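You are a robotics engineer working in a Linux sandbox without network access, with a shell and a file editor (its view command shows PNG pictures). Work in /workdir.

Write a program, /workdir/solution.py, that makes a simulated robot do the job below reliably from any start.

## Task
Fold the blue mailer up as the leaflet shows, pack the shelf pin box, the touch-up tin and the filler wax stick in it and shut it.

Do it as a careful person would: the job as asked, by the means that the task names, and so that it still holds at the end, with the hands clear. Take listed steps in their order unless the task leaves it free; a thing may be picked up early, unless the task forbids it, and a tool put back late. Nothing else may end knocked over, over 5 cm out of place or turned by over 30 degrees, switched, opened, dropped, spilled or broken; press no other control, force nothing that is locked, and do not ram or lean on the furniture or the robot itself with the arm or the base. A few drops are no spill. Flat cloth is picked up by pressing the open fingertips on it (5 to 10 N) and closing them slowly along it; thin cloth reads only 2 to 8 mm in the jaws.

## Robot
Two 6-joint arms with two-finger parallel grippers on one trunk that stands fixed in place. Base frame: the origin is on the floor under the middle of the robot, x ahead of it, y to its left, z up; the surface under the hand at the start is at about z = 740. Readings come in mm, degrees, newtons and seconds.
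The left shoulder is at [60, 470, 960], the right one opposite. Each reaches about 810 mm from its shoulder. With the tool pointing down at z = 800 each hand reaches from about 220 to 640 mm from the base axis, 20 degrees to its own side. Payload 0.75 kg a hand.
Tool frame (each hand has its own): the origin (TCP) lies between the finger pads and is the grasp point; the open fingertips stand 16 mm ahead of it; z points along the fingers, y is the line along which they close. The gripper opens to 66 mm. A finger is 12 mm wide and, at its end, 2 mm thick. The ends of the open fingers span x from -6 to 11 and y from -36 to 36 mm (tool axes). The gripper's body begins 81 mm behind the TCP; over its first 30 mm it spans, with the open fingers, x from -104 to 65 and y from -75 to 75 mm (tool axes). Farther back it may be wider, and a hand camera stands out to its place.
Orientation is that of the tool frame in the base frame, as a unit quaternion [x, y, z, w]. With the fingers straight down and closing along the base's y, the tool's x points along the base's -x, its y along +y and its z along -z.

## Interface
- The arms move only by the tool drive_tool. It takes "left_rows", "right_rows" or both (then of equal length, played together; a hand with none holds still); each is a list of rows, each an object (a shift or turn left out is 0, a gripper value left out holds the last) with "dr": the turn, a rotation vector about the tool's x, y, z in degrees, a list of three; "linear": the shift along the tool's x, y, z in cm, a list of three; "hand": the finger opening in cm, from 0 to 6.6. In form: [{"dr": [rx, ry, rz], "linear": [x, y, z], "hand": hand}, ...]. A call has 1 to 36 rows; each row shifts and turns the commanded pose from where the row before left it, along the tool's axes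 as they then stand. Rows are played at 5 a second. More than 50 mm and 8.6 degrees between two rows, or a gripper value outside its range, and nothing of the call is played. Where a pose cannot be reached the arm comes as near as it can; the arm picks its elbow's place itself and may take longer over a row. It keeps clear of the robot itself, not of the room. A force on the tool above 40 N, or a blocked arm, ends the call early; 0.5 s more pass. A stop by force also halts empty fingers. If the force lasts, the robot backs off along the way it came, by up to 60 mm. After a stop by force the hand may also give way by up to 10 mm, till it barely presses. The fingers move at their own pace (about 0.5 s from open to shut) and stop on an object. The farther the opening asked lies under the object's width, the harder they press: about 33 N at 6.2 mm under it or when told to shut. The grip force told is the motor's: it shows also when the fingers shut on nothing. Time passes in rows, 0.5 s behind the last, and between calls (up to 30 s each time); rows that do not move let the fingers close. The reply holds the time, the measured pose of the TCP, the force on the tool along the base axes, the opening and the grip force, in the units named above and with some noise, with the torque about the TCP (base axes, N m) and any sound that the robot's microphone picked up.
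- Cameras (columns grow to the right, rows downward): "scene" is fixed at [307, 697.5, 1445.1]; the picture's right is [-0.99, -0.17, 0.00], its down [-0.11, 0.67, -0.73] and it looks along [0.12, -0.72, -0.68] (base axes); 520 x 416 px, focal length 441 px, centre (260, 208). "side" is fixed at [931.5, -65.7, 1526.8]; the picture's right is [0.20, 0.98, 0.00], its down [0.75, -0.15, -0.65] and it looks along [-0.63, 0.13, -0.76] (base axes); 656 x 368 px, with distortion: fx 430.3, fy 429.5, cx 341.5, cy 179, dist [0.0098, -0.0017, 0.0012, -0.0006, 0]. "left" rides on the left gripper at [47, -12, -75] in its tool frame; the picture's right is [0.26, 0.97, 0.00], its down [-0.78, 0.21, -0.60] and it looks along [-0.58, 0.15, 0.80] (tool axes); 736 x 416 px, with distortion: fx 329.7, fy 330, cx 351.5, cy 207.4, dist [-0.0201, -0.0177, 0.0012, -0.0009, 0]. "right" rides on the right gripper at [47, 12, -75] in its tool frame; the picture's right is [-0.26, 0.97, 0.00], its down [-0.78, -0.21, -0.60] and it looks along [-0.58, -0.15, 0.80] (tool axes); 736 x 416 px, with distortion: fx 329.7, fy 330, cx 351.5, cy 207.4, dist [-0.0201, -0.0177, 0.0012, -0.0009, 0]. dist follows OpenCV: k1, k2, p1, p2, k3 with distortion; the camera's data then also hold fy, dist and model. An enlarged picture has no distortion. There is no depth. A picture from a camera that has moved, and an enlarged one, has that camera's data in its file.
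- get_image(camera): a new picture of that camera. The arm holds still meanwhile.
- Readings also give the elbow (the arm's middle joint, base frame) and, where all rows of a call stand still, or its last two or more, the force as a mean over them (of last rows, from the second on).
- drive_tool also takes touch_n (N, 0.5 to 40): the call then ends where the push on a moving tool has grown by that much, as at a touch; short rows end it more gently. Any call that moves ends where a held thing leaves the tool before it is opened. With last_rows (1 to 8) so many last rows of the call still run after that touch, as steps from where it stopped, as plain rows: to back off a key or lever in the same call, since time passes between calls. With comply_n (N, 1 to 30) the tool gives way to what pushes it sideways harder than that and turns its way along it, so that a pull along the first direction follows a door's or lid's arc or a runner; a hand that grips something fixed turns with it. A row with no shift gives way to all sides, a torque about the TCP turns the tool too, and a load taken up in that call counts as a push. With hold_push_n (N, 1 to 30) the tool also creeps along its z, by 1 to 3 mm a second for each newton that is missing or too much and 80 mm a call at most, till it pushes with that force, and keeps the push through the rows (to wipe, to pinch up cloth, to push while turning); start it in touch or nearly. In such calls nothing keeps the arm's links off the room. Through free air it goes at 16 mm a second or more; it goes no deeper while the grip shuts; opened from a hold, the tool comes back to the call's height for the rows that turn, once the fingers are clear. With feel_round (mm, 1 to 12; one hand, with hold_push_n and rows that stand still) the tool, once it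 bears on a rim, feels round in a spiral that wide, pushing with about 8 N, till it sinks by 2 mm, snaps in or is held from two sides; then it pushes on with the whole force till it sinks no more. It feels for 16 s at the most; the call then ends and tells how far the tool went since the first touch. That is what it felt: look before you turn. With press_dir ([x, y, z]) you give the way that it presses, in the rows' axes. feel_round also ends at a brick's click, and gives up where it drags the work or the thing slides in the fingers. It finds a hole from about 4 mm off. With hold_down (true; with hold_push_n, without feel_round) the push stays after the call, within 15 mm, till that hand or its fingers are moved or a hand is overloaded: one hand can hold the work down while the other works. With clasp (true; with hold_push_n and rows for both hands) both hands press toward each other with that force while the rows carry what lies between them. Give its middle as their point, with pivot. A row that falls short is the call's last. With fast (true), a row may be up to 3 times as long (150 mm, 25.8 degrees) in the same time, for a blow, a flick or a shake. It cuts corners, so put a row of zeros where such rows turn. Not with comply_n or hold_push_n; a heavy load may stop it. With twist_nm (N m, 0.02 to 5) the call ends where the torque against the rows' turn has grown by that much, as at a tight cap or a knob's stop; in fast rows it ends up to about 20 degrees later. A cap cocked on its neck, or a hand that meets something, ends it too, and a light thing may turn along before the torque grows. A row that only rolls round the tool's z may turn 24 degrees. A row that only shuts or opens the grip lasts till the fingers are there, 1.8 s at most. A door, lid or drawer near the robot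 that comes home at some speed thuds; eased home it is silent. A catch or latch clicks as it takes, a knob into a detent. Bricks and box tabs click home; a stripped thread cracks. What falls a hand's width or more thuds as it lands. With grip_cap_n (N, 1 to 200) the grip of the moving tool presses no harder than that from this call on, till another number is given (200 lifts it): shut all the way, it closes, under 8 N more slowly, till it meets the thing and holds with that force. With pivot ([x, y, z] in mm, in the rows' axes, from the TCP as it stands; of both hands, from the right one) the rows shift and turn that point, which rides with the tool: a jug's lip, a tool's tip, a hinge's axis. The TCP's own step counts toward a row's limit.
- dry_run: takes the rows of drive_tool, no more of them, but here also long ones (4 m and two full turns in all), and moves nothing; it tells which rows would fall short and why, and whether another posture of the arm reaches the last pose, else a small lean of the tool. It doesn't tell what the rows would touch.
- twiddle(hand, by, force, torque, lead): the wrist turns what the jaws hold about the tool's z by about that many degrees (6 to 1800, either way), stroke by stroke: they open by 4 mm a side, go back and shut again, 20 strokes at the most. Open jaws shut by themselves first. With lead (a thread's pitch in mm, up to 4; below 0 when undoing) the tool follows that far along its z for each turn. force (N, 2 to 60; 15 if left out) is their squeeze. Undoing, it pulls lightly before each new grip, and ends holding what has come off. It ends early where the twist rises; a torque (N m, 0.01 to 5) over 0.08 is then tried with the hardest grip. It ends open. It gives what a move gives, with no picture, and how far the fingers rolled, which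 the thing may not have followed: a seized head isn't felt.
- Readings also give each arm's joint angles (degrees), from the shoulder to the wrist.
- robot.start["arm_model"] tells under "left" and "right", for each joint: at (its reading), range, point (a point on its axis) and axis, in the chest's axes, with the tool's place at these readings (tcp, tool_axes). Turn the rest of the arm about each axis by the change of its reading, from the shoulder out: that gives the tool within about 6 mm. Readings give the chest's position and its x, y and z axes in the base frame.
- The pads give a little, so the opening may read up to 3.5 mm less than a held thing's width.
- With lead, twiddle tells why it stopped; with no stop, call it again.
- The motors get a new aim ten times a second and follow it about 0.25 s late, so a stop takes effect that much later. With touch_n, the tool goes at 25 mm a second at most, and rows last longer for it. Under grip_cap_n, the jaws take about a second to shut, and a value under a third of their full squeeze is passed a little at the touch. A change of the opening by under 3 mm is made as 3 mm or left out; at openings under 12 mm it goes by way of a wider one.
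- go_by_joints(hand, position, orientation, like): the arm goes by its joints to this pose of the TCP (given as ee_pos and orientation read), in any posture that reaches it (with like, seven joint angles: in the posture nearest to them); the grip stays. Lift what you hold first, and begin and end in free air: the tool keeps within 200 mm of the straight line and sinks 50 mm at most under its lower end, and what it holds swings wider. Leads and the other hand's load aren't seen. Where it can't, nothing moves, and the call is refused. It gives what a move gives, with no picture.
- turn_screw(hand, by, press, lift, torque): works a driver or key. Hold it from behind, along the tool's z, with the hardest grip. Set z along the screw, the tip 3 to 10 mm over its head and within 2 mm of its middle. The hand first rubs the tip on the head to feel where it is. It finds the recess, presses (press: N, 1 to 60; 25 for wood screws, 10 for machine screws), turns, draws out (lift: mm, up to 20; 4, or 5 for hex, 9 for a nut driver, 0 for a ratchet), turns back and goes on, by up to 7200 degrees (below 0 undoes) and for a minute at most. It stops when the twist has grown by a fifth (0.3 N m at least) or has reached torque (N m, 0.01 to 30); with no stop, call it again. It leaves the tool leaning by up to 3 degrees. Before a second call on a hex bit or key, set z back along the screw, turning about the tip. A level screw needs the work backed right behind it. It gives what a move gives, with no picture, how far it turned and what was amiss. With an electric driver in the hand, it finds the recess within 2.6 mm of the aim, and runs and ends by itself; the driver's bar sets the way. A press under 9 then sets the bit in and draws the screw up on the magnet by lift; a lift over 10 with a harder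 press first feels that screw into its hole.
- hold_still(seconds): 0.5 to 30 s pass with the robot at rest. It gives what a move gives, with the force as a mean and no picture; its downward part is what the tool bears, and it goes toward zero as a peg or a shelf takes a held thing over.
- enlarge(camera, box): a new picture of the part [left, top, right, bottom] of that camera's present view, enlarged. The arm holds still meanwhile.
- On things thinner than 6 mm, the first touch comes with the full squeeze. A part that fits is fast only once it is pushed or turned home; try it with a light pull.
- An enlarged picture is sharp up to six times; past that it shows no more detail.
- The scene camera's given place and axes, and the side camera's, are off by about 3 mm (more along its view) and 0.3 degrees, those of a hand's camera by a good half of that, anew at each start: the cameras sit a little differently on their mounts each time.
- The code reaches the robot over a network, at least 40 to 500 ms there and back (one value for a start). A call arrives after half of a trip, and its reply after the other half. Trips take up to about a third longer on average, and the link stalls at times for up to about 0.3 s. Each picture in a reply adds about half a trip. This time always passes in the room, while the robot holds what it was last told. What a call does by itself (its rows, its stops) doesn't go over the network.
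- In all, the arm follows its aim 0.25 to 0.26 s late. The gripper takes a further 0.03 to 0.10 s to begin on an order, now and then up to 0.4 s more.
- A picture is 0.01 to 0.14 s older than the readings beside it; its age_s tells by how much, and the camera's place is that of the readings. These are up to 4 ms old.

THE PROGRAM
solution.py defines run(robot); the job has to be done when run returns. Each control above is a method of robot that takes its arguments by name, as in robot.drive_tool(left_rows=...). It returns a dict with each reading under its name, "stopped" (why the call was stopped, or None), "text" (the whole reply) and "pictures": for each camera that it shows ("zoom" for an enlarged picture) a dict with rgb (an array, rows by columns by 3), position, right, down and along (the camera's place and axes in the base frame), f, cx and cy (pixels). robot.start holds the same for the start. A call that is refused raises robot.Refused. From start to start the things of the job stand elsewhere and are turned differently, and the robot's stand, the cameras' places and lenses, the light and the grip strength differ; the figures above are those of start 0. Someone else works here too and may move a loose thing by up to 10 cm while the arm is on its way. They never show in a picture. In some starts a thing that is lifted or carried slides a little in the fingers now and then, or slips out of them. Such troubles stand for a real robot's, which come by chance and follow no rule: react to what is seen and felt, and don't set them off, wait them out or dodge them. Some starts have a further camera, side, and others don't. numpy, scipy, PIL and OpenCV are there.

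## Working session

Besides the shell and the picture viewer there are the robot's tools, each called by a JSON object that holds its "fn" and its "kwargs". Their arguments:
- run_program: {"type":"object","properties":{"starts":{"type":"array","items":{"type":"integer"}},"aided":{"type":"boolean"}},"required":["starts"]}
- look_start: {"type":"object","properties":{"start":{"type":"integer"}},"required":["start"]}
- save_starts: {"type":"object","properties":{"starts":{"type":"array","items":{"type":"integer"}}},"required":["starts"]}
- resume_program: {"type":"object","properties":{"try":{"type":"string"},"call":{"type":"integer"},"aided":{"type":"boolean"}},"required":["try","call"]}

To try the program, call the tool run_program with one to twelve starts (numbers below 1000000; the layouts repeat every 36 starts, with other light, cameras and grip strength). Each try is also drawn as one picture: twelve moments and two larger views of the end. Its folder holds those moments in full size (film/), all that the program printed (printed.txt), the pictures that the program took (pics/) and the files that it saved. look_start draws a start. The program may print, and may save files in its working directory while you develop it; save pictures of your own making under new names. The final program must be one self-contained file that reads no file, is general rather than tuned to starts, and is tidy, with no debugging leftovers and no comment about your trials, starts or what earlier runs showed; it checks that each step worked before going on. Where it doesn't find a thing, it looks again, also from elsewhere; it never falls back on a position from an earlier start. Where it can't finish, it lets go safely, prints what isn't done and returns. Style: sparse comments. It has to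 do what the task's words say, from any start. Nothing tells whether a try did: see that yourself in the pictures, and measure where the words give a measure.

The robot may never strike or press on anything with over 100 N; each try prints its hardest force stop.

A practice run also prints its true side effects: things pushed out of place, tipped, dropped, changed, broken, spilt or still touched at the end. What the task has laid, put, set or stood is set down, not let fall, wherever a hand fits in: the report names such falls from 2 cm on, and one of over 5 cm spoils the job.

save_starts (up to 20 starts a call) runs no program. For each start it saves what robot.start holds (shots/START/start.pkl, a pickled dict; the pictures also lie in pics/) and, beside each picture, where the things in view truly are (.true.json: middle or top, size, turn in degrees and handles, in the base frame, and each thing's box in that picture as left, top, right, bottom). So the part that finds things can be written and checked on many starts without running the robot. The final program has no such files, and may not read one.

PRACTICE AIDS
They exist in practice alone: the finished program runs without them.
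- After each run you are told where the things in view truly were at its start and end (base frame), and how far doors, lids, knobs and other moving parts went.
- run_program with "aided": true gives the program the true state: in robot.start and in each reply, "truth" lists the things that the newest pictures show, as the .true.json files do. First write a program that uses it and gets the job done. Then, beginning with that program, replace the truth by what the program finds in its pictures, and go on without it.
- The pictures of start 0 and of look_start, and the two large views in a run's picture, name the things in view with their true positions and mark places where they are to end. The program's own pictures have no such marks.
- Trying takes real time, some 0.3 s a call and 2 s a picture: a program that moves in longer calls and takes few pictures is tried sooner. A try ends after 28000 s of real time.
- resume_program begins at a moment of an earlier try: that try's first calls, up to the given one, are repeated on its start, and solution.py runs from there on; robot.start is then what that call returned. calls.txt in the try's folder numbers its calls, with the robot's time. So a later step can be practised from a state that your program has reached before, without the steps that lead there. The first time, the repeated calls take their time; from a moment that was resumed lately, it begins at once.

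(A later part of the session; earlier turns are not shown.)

```bash
cd /workdir; sed -n 1,400p dev/job.py
```

```text
from things import *
from collections import Counter
from functools import partial


UP = vec(0, 0, 1)
NONE = np.zeros(3)
HOME = vec(360, 0, TABLE, 0)
WALLS = {-1: 'front', 1: 'back'}
SIDE = (' outer', ' top', ' inner')
THINGS = [('shelf pin box', (70, 44, 18), 'left', (3, 35, 180), (0, 8)),
          ('touch-up tin', (48, 48, 18), 'left', (0, -46, -90), (15,)),
          ('filler wax stick', (80, 20, 17), 'right', (3, -5, 180), (0, 8))]


def cos(degrees):
    return np.cos(np.radians(degrees))


def sin(degrees):
    return np.sin(np.radians(degrees))


def lowest_tip(R, gap=OPEN):
    """The lowest point of the open fingers' inner edges, in tool axes."""
    return vec(2 - 6 * np.sign(np.round(R[2, 0], 1)), -gap / 2 * np.sign(R[2, 1]), 16)


def raised(P, height):
    return shifted(P, vec(0, 0, height, 0, 0, 0))


def rest_pose(hand):
    return tip_at(lean(-75 * hand.sign, -6), [285, 300 * hand.sign, 1125])


class Job(Rig):
    def __init__(self, robot):
        super().__init__(robot)
        self.things = [Thing(*row) for row in THINGS]
        self.box, self.angles, self.expected = None, FLAT.copy(), {}
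        self.surveyed = self.lid_home = False
        self.done, self.tried, self.locked, self.settled = 0, Counter(), [], []

    def locate(self):
        """Finds the flat blank and sets the cameras and the arms right by it."""
        middle = vec(400, 50, TABLE)
        views = [self.mask(self.cameras[name], name, middle) for name in self.fixed]
        for hand in self.hands.values():
            self.reset(hand)
        self.play({hand: self.track(hand, [rest_pose(hand)], speed=35) for hand in self.hands.values()})
        wide = [self.view(name, middle) for name in self.cameras]
        self.box, score = search_blank(views + [v for v in wide if v.name in self.fixed])
        self.robot.log('search', self.box, round(score, 2))
        self.white = {view.name: table_colour(view, self.box) for view in wide}
        views = [view for view in (self.view(name, self.extent(FLAT)) for name in self.fixed) if view]
        fit = Fit(views, self.box, FLAT, 10, FLAT, (3, 0.005), (14, 10, 7, 5, 3, 2, 2))
        self.robot.log('fit', fit.pose, round(fit.share, 2), fit.matched.sum(), self.robot.state())
        if score < 0.5 or fit.share < 0.5:
            raise Stuck('the blank is not found')
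        self.box = fit.pose
        for view in views:
            self.cameras[view.name].pose = view.pose
        for hand in self.hands.values():
            self.survey(hand)
        self.surveyed = True

    def at(self, u, v, w):
        return apply(self.origin(), [u, v, w])

    def origin(self):
        return placed(self.box)

    def put(self, R, point, tip=(2, 0, 16)):
        return self.origin() @ tip_at(R, point, tip)

    def extent(self, angles, margin=35):
        X = np.vstack([apply(M, corners) for M, corners in zip(BLANK.frames(self.box, angles), BLANK.corners)])
        return np.vstack([X + margin * way for way in np.vstack([np.eye(3), -np.eye(3)[:2]])])

    def expect(self, angles):
        self.expected.update({BLANK.index[name]: angle for name, angle in angles.items()})

    def look(self):
        """Measures the box's pose and folds, most widely those that have been worked on."""
        expected, self.expected = self.expected, {}
        angles, sd = self.angles.copy(), np.full(len(FLAT), 1.)
        angles[list(expected)], sd[list(expected)], sd[self.settled] = list(expected.values()), 5, 0
        for _ in range(3):
            extent = np.vstack([self.extent(angles), self.extent(self.angles)])
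            names = self.fixed + [hand.name for hand in self.hands.values() if self.parked(hand)]
            views = [view for view in (self.view(name, extent) for name in names) if view]
            match, before = Match(views, self.at(30, 0, 40)), self.box
            pose, angles = max(product((before, match.shift(before, angles)), (angles, self.angles)),
                               key=lambda guess: match.score(*guess))
            for reaches in ((10, 7, 5, 3), (5, 4, 3, 2, 2)):
                fit = Fit(views, pose, angles, 6, sd, (0.3, 0.0005), reaches)
                pose, angles = fit.pose, match.scan(fit.pose, fit.angles, expected)
            fit = Fit(views, pose, angles, 3, sd, (0.3, 0.0005), (4, 3, 2, 2))
            self.box, self.angles, angles = fit.pose, fit.angles, fit.angles
            self.looked(views, fit, expected)
            if norm((self.box - before)[:2]) < 25:
                break

    def angle(self, name):
        return self.angles[BLANK.index[name]]

    def press(self, hand, R, u, v, force=18, grip=OPEN):
        corner = (2 - 6 * np.sign(round(R[2, 0], 1)), 0, 16)
        self.move(hand, self.put(R, [u, v, 12], corner), speed=15, grip=grip)
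        self.move(hand, self.put(R, [u, v, 3], corner), self.put(R, [u, v, 2.5], corner),
                  push=[NONE, -force * UP], speed=4)

    def ease(self, hand, rise=15):
        P = hand.pose(hand.aim)
        self.move(hand, P, *[shifted(P, vec(0, 0, h, 0, 0, 0)) for h in (4, 12, rise)], speed=20)

    def hold_box(self, hand, grip=8):
        """Holds the floor down on the hand's own side, leaving the other side free."""
        self.hold_floor(hand, 0, 49 * hand.sign, lean(90 * hand.sign, -8), grip=grip)

    def hold_middle(self, hand):
        """Holds the tray down by its floor, clear of the lid's flaps."""
        self.hold_floor(hand, -8, 24 * hand.sign, lean(-90 * hand.sign, 7, 90 * hand.sign), grip=36)

    def scoop(self, hand, R, hinge, out, radius, goal, force):
        """Lifts a flat flap by pressing a fingertip against its edge."""
        hinge, out, tip = vec(*hinge, 0), vec(*out, 0), lowest_tip(R)

        def way(angle):
            return cos(angle) * out + sin(angle) * UP

        def at(angle, r, up=0):
            return self.put(R, hinge + r * way(angle) + up * UP, tip)

        def push(angle, up):
            return self.origin()[:3, :3] @ (up * UP - force * way(angle))

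        self.swing(hand, at(0, radius + 10, 70), OPEN)
        self.move(hand, at(0, radius + 5, 12))
        self.move(hand, at(0, radius + 5), push=-4 * UP, speed=4)
        self.move(hand, at(0, radius), push=push(0, -3), speed=2)
        miss = (self.where(hand, tip) - hinge) @ out - radius
        self.robot.log('miss', round(miss, 1), self.where(hand, tip), hand.force)
        hinge += np.clip(miss, -3, 3) * out
        arc = goal * np.linspace(0.05, 1, 14)
        self.move(hand, *[at(angle, radius) for angle in arc], push=[push(angle / 2, 1) for angle in arc], speed=8)
        self.robot.log('scoop', self.where(hand, tip), hand.force, self.robot.state())
        self.call('hold_still', seconds=3)
        self.move(hand, at(goal - 6, radius + 8), at(0.55 * goal, radius + 28))

    def crack_front(self, force):
        """One finger holds the floor down beside the crease while the other lifts the wall by its notch."""
        hand, press = self.left, -1.35 * force * UP

        def at(turn, gap, inside, w=3):
            return self.put(rot([0, 1, 0], turn) @ lean(-90, 27), [inside - 54, 2.5, w], (8, gap / 2, 16))

        self.swing(hand, at(-2.6, OPEN, 12, 90), OPEN)
        self.move(hand, at(-2.6, OPEN, 12, 12), speed=15)
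        self.move(hand, *[at(-2.6, OPEN, 12)] * 2, push=[NONE, press], speed=4)
        self.move(hand, *[at(-2.6, 61, 12)] * 5, push=press, grip=42, grip_cap_n=force)
        hand.spot, span = vec(8, 28, 16), hand.gap - 3
        self.move(hand, at(40, span, 10), push=press, speed=21)
        hand.spot = Hand.spot
        self.move(hand, at(40, span, 10, 5), at(37, span + 4, 8, 12), at(20, OPEN, -1, 14), at(0, OPEN, 0, 30),
                  grip=[span + 3, span + 6, OPEN, OPEN], speed=15)

    def set_crease(self, hand, pose, push, goal, reached):
        """Leans on a fold till it has reached the goal, and holds it there so that the crease sets."""
        aim, held = goal, 0
        for _ in range(12):
            self.call('hold_still', seconds=4)
            angle = reached()
            self.robot.log('crease', round(angle), aim, hand.force, self.robot.state())
            held += angle > goal - 4
            if held == 3:
                break
            if abs(angle - goal) > 2:
                aim += np.clip(goal - angle, -4, 2.5)
                self.move(hand, pose(aim), push=push, speed=5)

    def push_front(self, goal):
        hand, rest, R, axes = self.left, self.angle('front'), lean(-90, 30), self.origin()[:3, :3]

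        def gap(angle):
            return np.interp(angle, [60, 120], [OPEN, 32])

        def at(angle, clear=0):
            r, drop = np.interp(angle, [80, 105], [61.3, 47]), np.interp(angle, [80, 105], [13, 0])
            point = [-54 - r * cos(angle) - 1.5 * sin(angle) - clear, 30, max(2, r * sin(angle) + 1.5 - 1.5 * cos(angle) - drop)]
            return self.put(R, point, (8, -gap(angle) / 2, 16))

        def push(angle):
            return axes @ vec(np.interp(angle, [30, 70, 150], [8, 4, 3]), 0, np.interp(angle, [30, 90, 150], [2, 0, -5]))

        def reached():
            u, _, w = self.where(hand, (8, -hand.gap / 2, 16))
            return np.degrees(np.arctan2(w - 1.5, -54 - u)) + 2

        self.swing(hand, raised(at(rest, 7), 70), gap(rest))
        self.move(hand, raised(at(rest, 7), 25), at(rest, 7), speed=12)
        arc = np.r_[np.arange(rest, goal - 5, 10), goal]
        self.move(hand, *map(at, arc), push=[push(a) for a in arc], grip=gap(arc), speed=8, grip_cap_n=200)
        self.set_crease(hand, at, push(goal), goal, reached)
        arc = [130, 110, 90, 75]
        self.move(hand, *map(at, arc), shifted(at(75), vec(0, 0, 50, 0, 0, 0)), grip=gap(arc + [75]), speed=15)

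    def crack_wing(self, force):
        holder, R = lean(80, 35), lean(-90, 25, -90)
        self.swing(self.right, self.put(holder, [172, -35, 90]), OPEN)
        self.press(self.right, holder, 172, -35, 22)
        self.scoop(self.left, R, (176, 82), (0, 1), 52.3, 46, force)

    def hold_floor(self, hand, u, v, R, force=20, grip=OPEN):
        self.swing(hand, self.put(R, [u, v, 100]), grip)
        self.press(hand, R, u, v, force, grip)

    def lift_lid(self):
        hand, tip = self.left, (2, 33, 16)

        def under(back):
            lid = back + min(0.5 * back, 12)
            point = [54 + 61 * cos(back) + 60 * cos(lid), 80, 61 * sin(back) + 60 * sin(lid)]
            return self.put(lean(-90, 57, min(0, 1.1 * back - 90)), point, tip)

        self.swing(hand, self.put(lean(-90, 55, -90), [174, 160, 90], tip), OPEN)
        self.move(hand, self.put(lean(-90, 55, -90), [174, 146, 12], tip))
        self.move(hand, *[self.put(lean(-90, 55, -90), [174, v, w], tip) for v, w in ((140, 2), (120, 2), (96, 3))], speed=8)
        self.robot.log('under', self.where(hand, tip), self.robot.state())
        self.move(hand, *[under(back) for back in (10, 25, 40, 55, 70, 84)], speed=10)
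        self.robot.log('lifted', self.where(hand, tip), self.robot.state())
        away = shifted(under(33), np.r_[self.origin()[:3, 1] * 75, 0, 0, 0])
        self.call('hold_still', seconds=6)
        self.move(hand, under(70), under(50), under(33), away)

    def lid_grip(self, back, lid, depth=0, off=0):
        """The left hand on the lid from the side; lid is its angle to the table."""
        along, face = vec(cos(lid), 0, sin(lid)), vec(-sin(lid), 0, cos(lid))
        z = vec(0, -cos(25), 0) - sin(25) * along
        point = vec(54 + 60.8 * cos(back), 62, 1.5 + 60.8 * sin(back)) + 42 * along + depth * z + off * face
        return self.put(np.c_[np.cross(-face, z), -face, z], point)

    def fold_back(self, goal):
        """Holds the lid and drives the back wall over with it, leaving the lid bent back out of the way."""
        hand, rest, at, axes = self.left, self.angle('back'), self.lid_grip, self.origin()[:3, :3]
        lid = rest + self.angle('lid')

        def reached():
            w = self.where(hand, (2, 0, 16))[2] - 1.5 - 42 * sin(80)
            return 180 - np.degrees(np.arcsin(np.clip(w / 60.8, 0, 1)))

        off = min(26 * sin(self.angle('left wing')), 20)
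        self.swing(hand, raised(at(rest, lid, -125, off), 50), OPEN)
        self.move(hand, at(rest, lid, -95, off))
        self.move(hand, at(rest, lid, 0, off), speed=12)
        self.move(hand, *[at(rest, lid)] * 5, grip=(40, 20, 0, 0, 0), grip_cap_n=200)
        self.robot.log('in', hand.gap, self.robot.state())
        stages = [(max(rest, back), lid) for back, lid in ((70, 40), (90, 30), (105, 22), (120, 20))]
        self.move(hand, *[at(*s) for s in stages], push=[axes @ vec(-sin(b), 0, cos(b)) * b / 25 for b, _ in stages], speed=8)
        self.call('hold_still', seconds=10)
        self.robot.log('lid', hand.gap, hand.force, self.robot.state())
        self.move(hand, at(130, 50), push=axes @ vec(-2, 0, -6), speed=8)
        self.ease(self.right, 30)
        self.move(self.right, shifted(self.right.pose(self.right.aim), vec(-20, -90, 110, 0, 0, 0)))
        self.robot.log('free', hand.gap, hand.force, self.robot.state())
        self.move(hand, at(140, 70), at(goal, 80), push=-7 * UP, speed=6)
        self.set_crease(hand, lambda back: at(back, 80), -7 * UP, goal, reached)
        self.move(hand, at(135, 75), at(120, 65), at(105, 50), speed=10)
        self.move(hand, at(95, 40), at(95, 40, -95), grip=OPEN, speed=12)

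    def ear_pose(self, hand, end, angle, clear=0):
        """The shut fingertips against an ear; end is -1 at the front wall and 1 at the back wall."""
        s, wall = hand.sign, self.angle('back' if end > 0 else 'front')
        r, off = np.interp(angle, [-30, 100], [38, 33]), 4 + clear
        out, side = 22 / np.tan(np.radians(wall)) - r * sin(angle) + off * cos(angle), r * cos(angle) + off * sin(angle)
        azimuth = np.interp(angle, [-30, 90, 160], [112, 85, 68] if end > 0 else [80, 92, 108])
        roll = np.interp(angle, [-30, 90], [-35, 0]) * (end < 0)
        return self.put(lean(-s * azimuth, 54, s * roll), [end * (54 + out), s * (90 + side), 22])

    def fold_ear(self, hand, end, goal):
        rest = self.angle('%s %s ear' % (hand.name, 'back' if end > 0 else 'front'))
        axes, s = self.origin()[:3, :3], hand.sign

        def at(angle, clear=0, aside=0, up=0):
            return shifted(self.ear_pose(hand, end, angle, clear), np.r_[axes @ vec(0, s * aside, up), NONE])

        def push(angle):
            return axes @ vec(-end * cos(angle), -s * sin(angle), 0) * np.interp(angle - rest, [0, 120], [0, 3])

        self.swing(hand, at(rest, 20, 50, 60), 0)
        self.move(hand, at(rest, 20, 40, 3), at(rest, 20), speed=12)
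        arc = np.r_[np.arange(rest, goal - 7, 15), goal]
        self.move(hand, *map(at, arc), push=[push(a) for a in arc], speed=10)
        self.robot.log('ear', self.where(hand, (2, 0, 16)), hand.force, self.robot.state())
        self.call('hold_still', seconds=12)
        self.robot.log('held', self.where(hand, (2, 0, 16)), hand.force, self.robot.state())
        self.move(hand, at(130), at(100), at(75), at(75, 0, 45, 60), speed=15)

    def right_wall(self, hand, end):
        """Draws a wall upright by its ear, which slips in the light grip once it stands on the floor."""
        s = hand.sign

        def at(u, w):
            return self.put(rot([0, 1, 0], -10) @ lean(-90 * s, 5, -90 * s), [end * u, 89 * s, w])

        self.swing(hand, at(31, 100), 32)
        self.move(hand, at(31, 45), speed=12)
        self.move(hand, *[at(31, 45)] * 5, grip=0, grip_cap_n=4)
        self.robot.log('on ear', self.where(hand, (2, 0, 16)), hand.gap, hand.force, self.robot.state())
        self.move(hand, at(23, 41), at(17, 34), push=self.origin()[:3, :3] @ vec(-2 * end, 0, -2), speed=4)
        self.robot.log('drawn', self.where(hand, (2, 0, 16)), hand.gap, hand.force, self.robot.state())
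        self.move(hand, *[at(17, 34)] * 2, grip=26, grip_cap_n=200)
        self.move(hand, at(15, 100))

    def roll_pose(self, hand, outer, top, inner, along, tilt, outside=0):
        """One fingertip on a side's inner wall, the other at the given distance from the box's middle."""
        s, turn = hand.sign, outer + top + inner

        def way(angle):
            return vec(cos(angle), sin(angle))

        end = vec(93.3, 1.5) + 61 * way(outer) + 6.8 * way(outer + top) + 59.6 * way(turn) + 1.5 * way(turn - 90)
        tip = end - (59.6 - along) * way(max(turn, 113 - tilt)) + 2 * way(-tilt) * np.interp(turn, [120, 180], [1, 0])
        gap = max(outside - tip[0], 0) / cos(tilt)
        R = rot([0, 1, 0], -10) @ lean(-90 * s, tilt, -90 * s)
        return self.put(R, [2, s * tip[0], max(tip[1], 4.5 + turn / 60)], (2, -s * gap / 2, 16)), gap

    def roll_side(self, hand):
        """Raises the outer wall, sets the crease at its top, and turns the inner wall down over the ears."""
        s, (outer, top, inner), axes = hand.sign, self.side(hand), self.origin()[:3, :3]
        rest = outer, (top + inner) / 2, (top + inner) / 2

        def follow(*stages, speed, force=0):
            angles = [np.maximum(stage[:3], rest) for stage in stages]
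            poses, gaps = zip(*[self.roll_pose(hand, *a, *stage[3:]) for a, stage in zip(angles, stages)])
            pushes = [force * axes @ vec(0, -s * sin(sum(a)), cos(sum(a))) for a in angles]
            self.move(hand, *poses, grip=gaps, push=pushes, speed=speed)
            self.robot.log('roll', stages[-1], hand.gap, hand.force, self.robot.state())

        def under(angle, r):
            point = [2, s * (95.3 + r * cos(angle)), max(r * sin(angle), 3.5)]
            return self.put(rot([0, 1, 0], -10) @ lean(-90 * s, 44, -90 * s), point, (2, s * OPEN / 2, 16))

        creased = outer > 6 and top + inner > 45
        entry = under(outer - 12, 48) if creased else self.roll_pose(hand, outer, max(top + inner, 10), 0, 42, 42)[0]
        aside = np.r_[axes[:, 1] * s, NONE]
        self.swing(hand, raised(shifted(entry, 40 * aside), 80), OPEN * creased)
        self.move(hand, raised(shifted(entry, 40 * aside), 30))
        self.move(hand, shifted(entry, 20 * aside), entry, speed=8)
        if creased:
            self.move(hand, *[under(angle, 48) for angle in np.linspace(outer, 90, 6)], speed=8)
        else:
            follow(*[(outer, 16, 4, 42, 44) for outer in (4, 16, 32, 48, 64, 80)], speed=10)
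            follow((66, 16, 4, 30, 46), (64, 16, 4, 13, 46, 138), (78, 16, 4, 13, 44, 124), speed=8)
        follow((90, 16, 4, 13, 42, 108 - 10 * creased), speed=8)
        follow((91, 32, 8, 13, 40, 106), (91, 54, 8, 13, 38, 104), speed=4, force=4)
        follow((91, 74, 8, 13, 34, 103), (91, 92, 8, 13, 30, 102), speed=4, force=6)
        self.call('hold_still', seconds=6)
        self.robot.log('set', self.robot.state())
        follow((90, 70, 8, 15, 30, 103), (90, 66, 8, 28, 28, 103), (90, 66, 10, 42, 24, 102), speed=6)
        follow((90, 81, 14, 42, 20, 100), (90, 90, 20, 42, 16, 98), speed=10)
        for stage in ((90, 92, 28, 42, 12, 97), (90, 92, 43, 45, 9, 97), (90, 92, 58, 50, 6, 97), (90, 90, 72, 54, 4, 96)):
            follow(stage, speed=6)
            if hand.force[2] > 22:
                raise Stuck('the inner wall is blocked')

    def astride(self, hand, w, v=90, tilt=2):
        return self.put(rot([0, 1, 0], -8) @ lean(-90 * hand.sign, tilt, -90 * hand.sign), [0, v * hand.sign, w])

    def seat_tabs(self, hand):
        """Squeezes the inner wall home at its foot, then drags it down till its tabs click into their slots."""
        for w in (9, 6, 5, 5):
            self.move(hand, *[self.astride(hand, w, v) for v in (86, 89, 90, 90, 90)], grip=0)
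            self.robot.log('squeeze', hand.gap, hand.force, self.clicks, self.robot.state())
            if hand.gap < 4:
                raise Stuck('the side wall is not in the fingers')
            if hand.gap < 10:
                break
            self.move(hand, *[self.astride(hand, w, 84)] * 2, grip=27)
        else:
            raise Stuck('not home')
        self.move(hand, *[self.astride(hand, w)] * 6, grip=0, grip_cap_n=4)
        self.robot.log('light', hand.gap, hand.force, self.clicks, self.robot.state())
        for squeeze in (14, 17, 19, 20):
            if self.clicks >= 2:
                break
            self.move(hand, self.astride(hand, 30), speed=10)
            self.move(hand, *[self.astride(hand, 30)] * 4, grip=0, grip_cap_n=squeeze)
            self.move(hand, *[self.astride(hand, w) for w in (30, 22, 16, 16, 16)], push=-1.5 * squeeze * UP, speed=3)
            self.robot.log('drag', hand.gap, self.where(hand, (2, 0, 16)), hand.force, self.clicks, self.robot.state())
            self.move(hand, *[self.astride(hand, 14)] * 6, grip=0, grip_cap_n=4)
            self.robot.log('light', hand.gap, hand.force, self.clicks, self.robot.state())
        self.move(hand, *[self.astride(hand, w) for w in (14, 14, 100)], grip=26, grip_cap_n=200)

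    def press_rim(self, hand):
        R = lean(-90 * hand.sign, 0)
        self.swing(hand, self.put(R, [0, 86 * hand.sign, 95]), 50)
        self.move(hand, *[self.put(R, [0, 86 * hand.sign, w]) for w in (72, 65, 64, 64, 64)],
                  push=[NONE, NONE] + [-22 * UP] * 3, speed=6)
```

```bash
cd /workdir; sed -n 401,740p dev/job.py
```

```text
        self.robot.log('rim', self.where(hand, (2, 0, 16)), hand.force, self.clicks, self.robot.state())
        self.ease(hand, 40)

    def crack_side(self, hand, force):
        s = hand.sign
        self.scoop(hand, lean(-90 * s, 8, -90 * s), (0, 128 * s), (0, s), 92.7, 34, force)

    def lid_axes(self, slope):
        """Along the lid, to the left, and away from the lid's inner face."""
        return self.origin() @ frame(rot([0, 1, 0], -slope), [54, 0, 62.3])

    def lid_slope(self):
        return self.angle('back') + self.angle('lid')

    def from_side(self, hand, slant, point, tip=(2, 0, 16)):
        """A pose in the lid's axes with the jaws square to the lid."""
        y, z = -hand.sign * UP, vec(-sin(slant), -hand.sign * cos(slant), 0)
        return tip_at(np.c_[np.cross(y, z), y, z], point, tip)

    def bend_flap(self, hand, grasp, hinge, axis, rest, goal):
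        """Takes one of the lid's flaps between the jaws and turns it about its hinge."""
        lid = self.lid_axes(self.lid_slope())

        def at(angle, back=0):
            return lid @ about(axis, vec(*hinge), angle) @ grasp @ frame(np.eye(3), [0, 0, -back])

        self.swing(hand, raised(at(rest, 85), 60), 40)
        self.move(hand, at(rest, 65), at(rest), speed=15)
        self.move(hand, *[at(rest)] * 4, grip=0, grip_cap_n=200)
        self.robot.log('flap', hand.gap, hand.force, self.robot.state())
        self.move(hand, *[at(angle) for angle in np.linspace(rest, goal, 9)[1:]], speed=15)
        self.robot.log('bent', hand.gap, hand.force, self.robot.state())
        self.call('hold_still', seconds=3)
        self.move(hand, at(0.85 * goal), at(0.7 * goal), speed=15)
        self.move(hand, at(0.6 * goal), at(0.6 * goal), at(0.55 * goal, 70), grip=35, speed=15)

    def bend_tuck(self, hand, goal=108):
        grasp = self.from_side(hand, 17, [132, 42 * hand.sign, 0]) @ frame(rot([0, 0, 1], 180), [4, 0, 0])
        self.bend_flap(hand, grasp, (104.3, 0, 0), (0, -1, 0), self.angle('tuck'), goal)

    def bend_wing(self, hand, goal=102):
        s = hand.sign
        self.bend_flap(hand, self.from_side(hand, 22, [52, 95 * s, 0]), (0, 82 * s, 0), (s, 0, 0),
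                       self.angle(hand.name + ' wing'), goal)

    def wing_pose(self, hand, angle, clear=0):
        """One fingertip on the wing's back, the other behind the lid."""
        s, r = hand.sign, 38
        v, n = 82 + r * cos(angle) + 1.5 * sin(angle) + clear, r * sin(angle) - 1.5 * cos(angle)
        gap = n + np.interp(angle, [85, 115], [12, 1.5])
        return self.lid_axes(self.lid_slope()) @ self.from_side(hand, 22, [58, s * v, n], (2, -s * gap / 2, 16)), gap

    def squeeze_wing(self, hand, goal):
        rest = self.angle(hand.name + ' wing')
        start, gap = self.wing_pose(hand, rest, 30)
        self.swing(hand, shifted(start, vec(0, 25 * hand.sign, 50, 0, 0, 0)), gap)
        self.move(hand, start)
        poses, gaps = zip(*[self.wing_pose(hand, angle) for angle in np.linspace(rest, goal, 8)])
        self.move(hand, *poses, grip=gaps, speed=8)
        self.robot.log('wing', hand.gap, hand.force, self.robot.state())
        self.call('hold_still', seconds=12)
        self.robot.log('held', hand.gap, hand.force, self.robot.state())
        poses, gaps = zip(*[self.wing_pose(hand, *stage) for stage in ((130, 0), (110, 0), (85, 0), (85, 50))])
        self.move(hand, *poses, grip=gaps, speed=12)

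    def hold_rim(self, hand):
        """Holds the box down by a side wall's outer corner, clear of the lid."""
        s = hand.sign

        def at(v, w):
            return self.put(lean(-90 * s, 45, -90 * s), [-5, s * v, w], (2, -s * 4.5, 16))

        self.swing(hand, at(135, 120), 9)
        self.move(hand, at(105, 69), at(89, 67.5), speed=10)
        self.move(hand, at(89, 64), at(89, 63.5), push=[NONE, -20 * UP], speed=4)

    def lid_pose(self, hand, slope, along, pitch, gap, tuck=None):
        """One fingertip behind the lid; the other is beyond its end, or bends the tuck as far as given."""
        s, way, face = hand.sign, vec(cos(slope), 0, sin(slope)), vec(-sin(slope), 0, cos(slope))
        R = rot([0, 1, 0], -pitch) @ lean(-90 * s, 32)
        tip = along * way - np.interp(slope, [30, 95], [9.5, 1.5]) * face
        if tuck is not None:
            normal = vec(sin(slope + tuck), 0, -cos(slope + tuck))
            gap = ((104.3 * way - tip) @ normal + 2.5) / (-s * R[:, 1] @ normal)
        return self.put(R, tip + [54, 20 * s, 62.3], (8, s * gap / 2, 16)), gap

    def close_lid(self, hand):
        def follow(*stages, **options):
            poses, gaps = zip(*[self.lid_pose(hand, *stage) for stage in stages])
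            self.move(hand, *poses, grip=gaps, **options)
            self.robot.log('lid', stages[-1][0], hand.gap, hand.force, self.clicks, self.robot.state())
            if norm(hand.force) > 28:
                raise Stuck('blocked')

        rest = self.lid_slope()
        start = shifted(self.lid_pose(hand, rest, 102, 0, 50)[0], np.r_[self.origin()[:3, :3] @ vec(20, 0, 0), NONE])
        self.swing(hand, start @ frame(np.eye(3), [0, 0, -90]), 50)
        self.move(hand, start, speed=12)
        follow(*[(slope, np.interp(slope, [30, 90], [102, 95]), 0, np.interp(slope, [45, 80], [40, OPEN]))
                 for slope in np.linspace(rest, 100, 7)], speed=10)
        follow((112, 95, -3, OPEN), (124, 95, -7, OPEN), (136, 93, -10, OPEN), speed=6)
        follow((136, 92, -10, 44), (137, 90, -8, 44), speed=2)
        follow((138, 80, -2, 0, 68), (140, 70, 4, 0, 92), (143, 58, 12, 0, 126), speed=4)
        follow((148, 53, 13, 0, 125), (153, 49, 13, 0, 121), (158, 46, 13, 0, 117), speed=4)
        follow((160, 50, 12, OPEN), (166, 68, 5, OPEN), speed=4)
        holder = self.other(hand)
        P, aside = holder.pose(holder.aim), np.r_[self.origin()[:3, 1] * holder.sign, NONE]
        self.move(holder, P, raised(P, 4), raised(shifted(P, 25 * aside), 20), raised(shifted(P, 80 * aside), 70))
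        follow((173, 76, 0, OPEN), speed=4)
        self.press_lid(hand)

    def press_lid(self, hand):
        poses = [self.lid_pose(hand, slope, 78, 0, OPEN)[0] for slope in (180, 182)]
        self.move(hand, *poses, speed=4, push=[NONE, -8 * UP])
        self.call('hold_still', seconds=15)
        self.lid_home = self.where(hand, (8, hand.sign * hand.gap / 2, 16))[2] < 67
        self.robot.log('shut', self.where(hand, (8, hand.sign * hand.gap / 2, 16)), hand.force, self.robot.state())

    def where(self, hand, tip):
        return apply(inv(self.origin()) @ hand.pose(), tip)

    def parked(self, hand):
        return strides(hand.pose(hand.aim), rest_pose(hand), 25, 8) == 1

    def park(self, hand):
        if not self.parked(hand):
            self.swing(hand, rest_pose(hand), OPEN)
            if hand.unsure:
                self.reset(hand)

    def survey(self, hand):
        s, sightings = hand.sign, []
        for azimuth, tilt, roll, u, v, height in [(70, 5, 0, 40, 30, 210), (40, 25, 0, 70, 20, 130),
                                                  (90, 30, 80, 0, 80, 150), (50, 10, 130, 20, 90, 200),
                                                  (100, 40, -80, 90, 70, 130), (30, 35, -130, 50, 90, 170),
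                                                  (80, 15, -60, 110, 40, 190), (60, 45, 60, 20, 60, 110)]:
            R = lean(-s * azimuth, tilt, s * roll)
            sight = R @ [-0.5, 0.15 * s, 0.85]
            eye = self.at(u, s * v, 0) + sight * (height + 70) / sight[2]
            P = tip_at(R, eye, (47, -12 * s, -75))
            P[0, 3] = np.clip(P[0, 3], 260, 520)
            for _ in range(6):
                if hand.reaches(P):
                    break
                P[1, 3] += 25 * s
            else:
                continue
            self.swing(hand, P)
            hand.learn_play()
            view = self.view(hand.name, self.at(0, 0, 0))
            information = locate_camera(view, self.box, (8, 0.05))
            if information is not None:
                sightings.append((view, information))
                trust = calibrate(hand, sightings)
        self.park(hand)
        if len(sightings) < 3:
            raise Stuck('the %s camera does not see the blank' % hand.name)
        self.robot.log(hand.name, np.round(trust * 10).astype(int))

    # ------------------------------------------------------------ finding and moving the things

    def peer(self, hand, target, height=270):
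        """A view of a point from the hand's camera."""
        for tilt in (-22, -8, 8, 24, 40):
            R = lean(hand.bearing(target), tilt)
            sight = R @ [-0.55, 0.14 * hand.sign, 0.82]
            P = tip_at(R, target + sight * height / sight[2], (47, -12 * hand.sign, -75))
            if P[0, 3] > 230 and hand.reaches(P):
                self.swing(hand, P, OPEN)
                return self.view(hand.name, target)

    def sight(self, thing, view, place, half, least=0.5):
        """Where the view shows the thing, if it does."""
        if view is None:
            return None
        score, found = spot(view, thing, place, half)
        if score > 0.35 and half >= 100:
            score, found = spot(view, thing, found, 50)
        self.seen(view, thing, score, found)
        return found if score > least else None

    def guesses(self, thing):
        yield thing.place
        s, hand = SIGN[thing.side], self.hands[thing.side]
        for x, y in ((480, 310), (330, 380), (500, 130), (330, 130), (450, -150), (400, -380)):
            eyes, target = hand if y > 0 else self.other(hand), vec(x, s * y, TABLE)
            self.park(self.other(eyes))
            yield self.sight(thing, self.peer(eyes, target, 330), target, 210, 0.45)
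            for name in self.fixed:
                yield self.sight(thing, self.view(name, target + cuboid(-210, 210, -210, 210, 0, 20)), target, 210, 0.45)

    def find(self, thing):
        """Finds a thing on the table, and gives the hand that can take it."""
        for guess in self.guesses(thing):
            if guess is not None:
                hand = self.left if guess[1] > -60 * SIGN[thing.side] else self.right
                self.park(self.other(hand))
                thing.place = self.sight(thing, self.peer(hand, guess[:3]), guess, 120)
                if thing.place is not None:
                    return hand
        raise Stuck('the %s is not found' % thing.name)

    def clear(self, P, gap, thing=None, margin=3):
        """Whether the gripper keeps off the table, the bench, the box and the other things."""
        F = BLANK.frames(self.box, self.angles)
        points = [apply(M, X) for M, X in zip(F, BLANK.grid)]
        points += [t.corners() for t in self.things if t is not thing and t.place is not None]
        points = apply(inv(P), np.vstack(points))
        for k, X in enumerate(gripper_parts(gap)):
            sides, Y = ConvexHull(X).equations, apply(P, X)
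            if (points @ sides[:, :3].T + sides[:, 3]).max(1).min() < margin or Y[:, 2].min() < TABLE + (0 if k < 2 else 12):
                return False
            if Y[:, 0].min() < 182 and Y[:, 2].min() < 843:
                return False
        return True

    def grasps(self, hand, thing, pitches, rolls=(0,)):
        """Ways to take a thing: its frame, and the tool's pose in that frame."""
        gap = min(OPEN, thing.width + 24)
        yaws = thing.place[3] + vec(0, 180)
        if thing.round:
            yaws = hand.bearing(thing.place) + vec(0, 30, -30, 60, -60, 90, -90)
        for pitch, roll in sorted(product(pitches, rolls), key=lambda p: abs(p[0]) + 3 * abs(p[1])):
            grasp = tip_at(rot([1, 0, 0], roll) @ lean(0, pitch), [0.1 * pitch, 0, 7 + 0.03 * pitch])
            for yaw in yaws:
                M = placed([*thing.place[:3], yaw])
                if hand.reaches(raised(M @ grasp, 90), M @ grasp) and self.clear(M @ grasp, gap, thing):
                    yield M, grasp

    def passable(self, hand, poses):
        return hand.reaches(*[blend(A, B, t) for A, B in zip(poses, poses[1:]) for t in (0, 0.25, 0.5, 0.75, 1)])

    def way_in(self, hand, thing):
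        """The tool's way from the thing to its place in the box."""
        u, v, yaw = thing.berth
        for turn in (0,) if thing.round else (0, 180):
            for M, grasp in self.grasps(hand, thing, thing.pitches):
                end, side = [self.origin() @ placed([u, v, 3, yaw + turn]) @ grasp for v in (v, 200 * hand.sign)]
                start = M @ grasp
                low = [raised(start, 30), raised(side, 27), raised(side, 78)]
                near = hand.sign * apply(inv(self.origin()), M[:3, 3])[1] < 200
                way = [start, *([raised(start, 180), raised(end, 180)] if near else low), raised(end, 78), end]
                if self.passable(hand, way):
                    return way

    def way_aside(self, hand, thing):
        """The tool's way from the thing to a free place on the hand's side."""
        others = [t.place for t in self.things if t is not thing and t.place is not None]
        spots = [vec(x, y * hand.sign, TABLE) for x, y in ((430, 420), (340, 420), (430, 490), (340, 490), (510, 420))]
        spots = [p for p in spots if all(norm(p - other[:3]) > 100 for other in others)]
        for M, grasp in self.grasps(hand, thing, (0, 8, 16, 24, 32, 40, 48), (0, 7, -7, 14, -14)):
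            for p, turn in product(spots, (0, 30, -30, 60, -60, 90, -90)):
                start, end = M @ grasp, placed([*p, place_of(M)[3] + turn]) @ grasp
                height = 30 if self.angle('front') < 10 or hand.sign * M[1, 3] > 200 else 180
                way = [start, raised(start, height), raised(end, height), end]
                if self.passable(hand, way) and self.clear(end, OPEN, thing):
                    return way

    def take(self, hand, thing, plan):
        """Grips the thing where a last look shows it, and gives the planned way."""
        gap = min(OPEN, thing.width + 24)
        for _ in range(3):
            way, before = plan(hand, thing), thing.place
            if way is None:
                raise Stuck('the %s is out of reach' % thing.name)
            hover = raised(way[0], 75) @ frame(np.eye(3), [15, 0, 0])
            self.swing(hand, raised(hover, 70) if hand.reaches(raised(hover, 70)) else hover, OPEN)
            self.move(hand, hover if hand.reaches(hover) else raised(way[0], 75))
            thing.place = self.sight(thing, self.view(hand.name, before[:3]), before, 50)
            if thing.place is None:
                thing.place = before
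                raise Stuck('the %s has been moved' % thing.name)
            way = plan(hand, thing)
            if way and strides(hand.pose(), raised(way[0], 75), 45, 25) == 1:
                break
        else:
            raise Stuck('the %s does not lie still' % thing.name)
        self.move(hand, raised(way[0], 28), raised(way[0], 12), grip=gap, speed=16)
        self.move(hand, raised(way[0], 5), way[0], speed=5)
        self.robot.log('down', hand.pose()[:3, 3] - way[0][:3, 3], hand.force)
        if hand.pose()[2, 3] > way[0][2, 3] + 5:
            raise Stuck('the fingers have landed on something')
        self.move(hand, *[way[0]] * 7, grip=0, grip_cap_n=9)
        self.robot.log('grip', hand.gap)
        if not self.holds(hand, thing):
            raise Stuck('the %s is not in the fingers' % thing.name)
        return way

    def holds(self, hand, thing):
        return -4.5 < hand.gap - thing.width < 3

    def carry(self, hand, thing, plan):
        way = self.take(hand, thing, plan)
        held, end = inv(way[0]) @ placed(thing.place), way[-1]
        try:
            self.move(hand, raised(way[0], 8), *way[1:-1], speed=25, carrying=True)
            if not self.holds(hand, thing):
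                raise Stuck('the %s has slipped out' % thing.name)
            view, expected = self.view(hand.name, end[:3, 3]), place_of(hand.pose() @ held)
            view.hidden[:] = 0
            seen = self.sight(thing, view, expected, 50, 0.45)
            if seen is not None:
                along = unit(end[:3, 1] * [1, 1, 0]) @ rot(UP, 90)
                slide = np.clip((seen - expected)[:3] @ along, -20, 20) * along
                self.robot.log('slide', slide)
                end = shifted(end, np.r_[-slide, NONE])
            self.move(hand, raised(end, (way[-2] - end)[2, 3]), raised(end, 20), speed=10, carrying=True)
            self.move(hand, raised(end, -1), speed=4, carrying=True)
        except Stuck:
            self.put_back(hand, thing, way)
            raise
        self.robot.log('set', hand.pose()[:3, 3] - end[:3, 3], hand.force, hand.gap)
        thing.place = place_of(way[-1] @ held)
        self.open_over(hand, thing, end)

    def open_over(self, hand, thing, P):
        self.move(hand, *[P] * 3, grip=thing.width + 5, grip_cap_n=200)
        self.move(hand, raised(P, 25), raised(P, 100), speed=15)

    def put_back(self, hand, thing, way):
        self.call('hold_still', seconds=1)
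        if self.holds(hand, thing):
            P = hand.pose()
            height = max(P[2, 3], way[-2][2, 3])
            self.move(hand, raised(P, height - P[2, 3]), raised(way[0], height - way[0][2, 3]), raised(way[0], 12))
            self.move(hand, way[0], speed=4)
            self.open_over(hand, thing, way[0])

    def let_go(self):
        """Gets both hands clear from wherever a step has left them."""
        for hand in sorted(self.hands.values(), key=lambda hand: norm(hand.push)):
            if self.parked(hand):
                continue
            P, gap = hand.pose(hand.aim), min(OPEN, hand.gap + 12)
            back = P @ frame(np.eye(3), [0, 0, -85])
            for way in ([back, raised(back, 60)], [back], [raised(P, 120)], [raised(P, 50)]):
                try:
                    self.move(hand, P, P, *way, grip=gap, speed=14, grip_cap_n=200)
                    break
                except Stuck:
```

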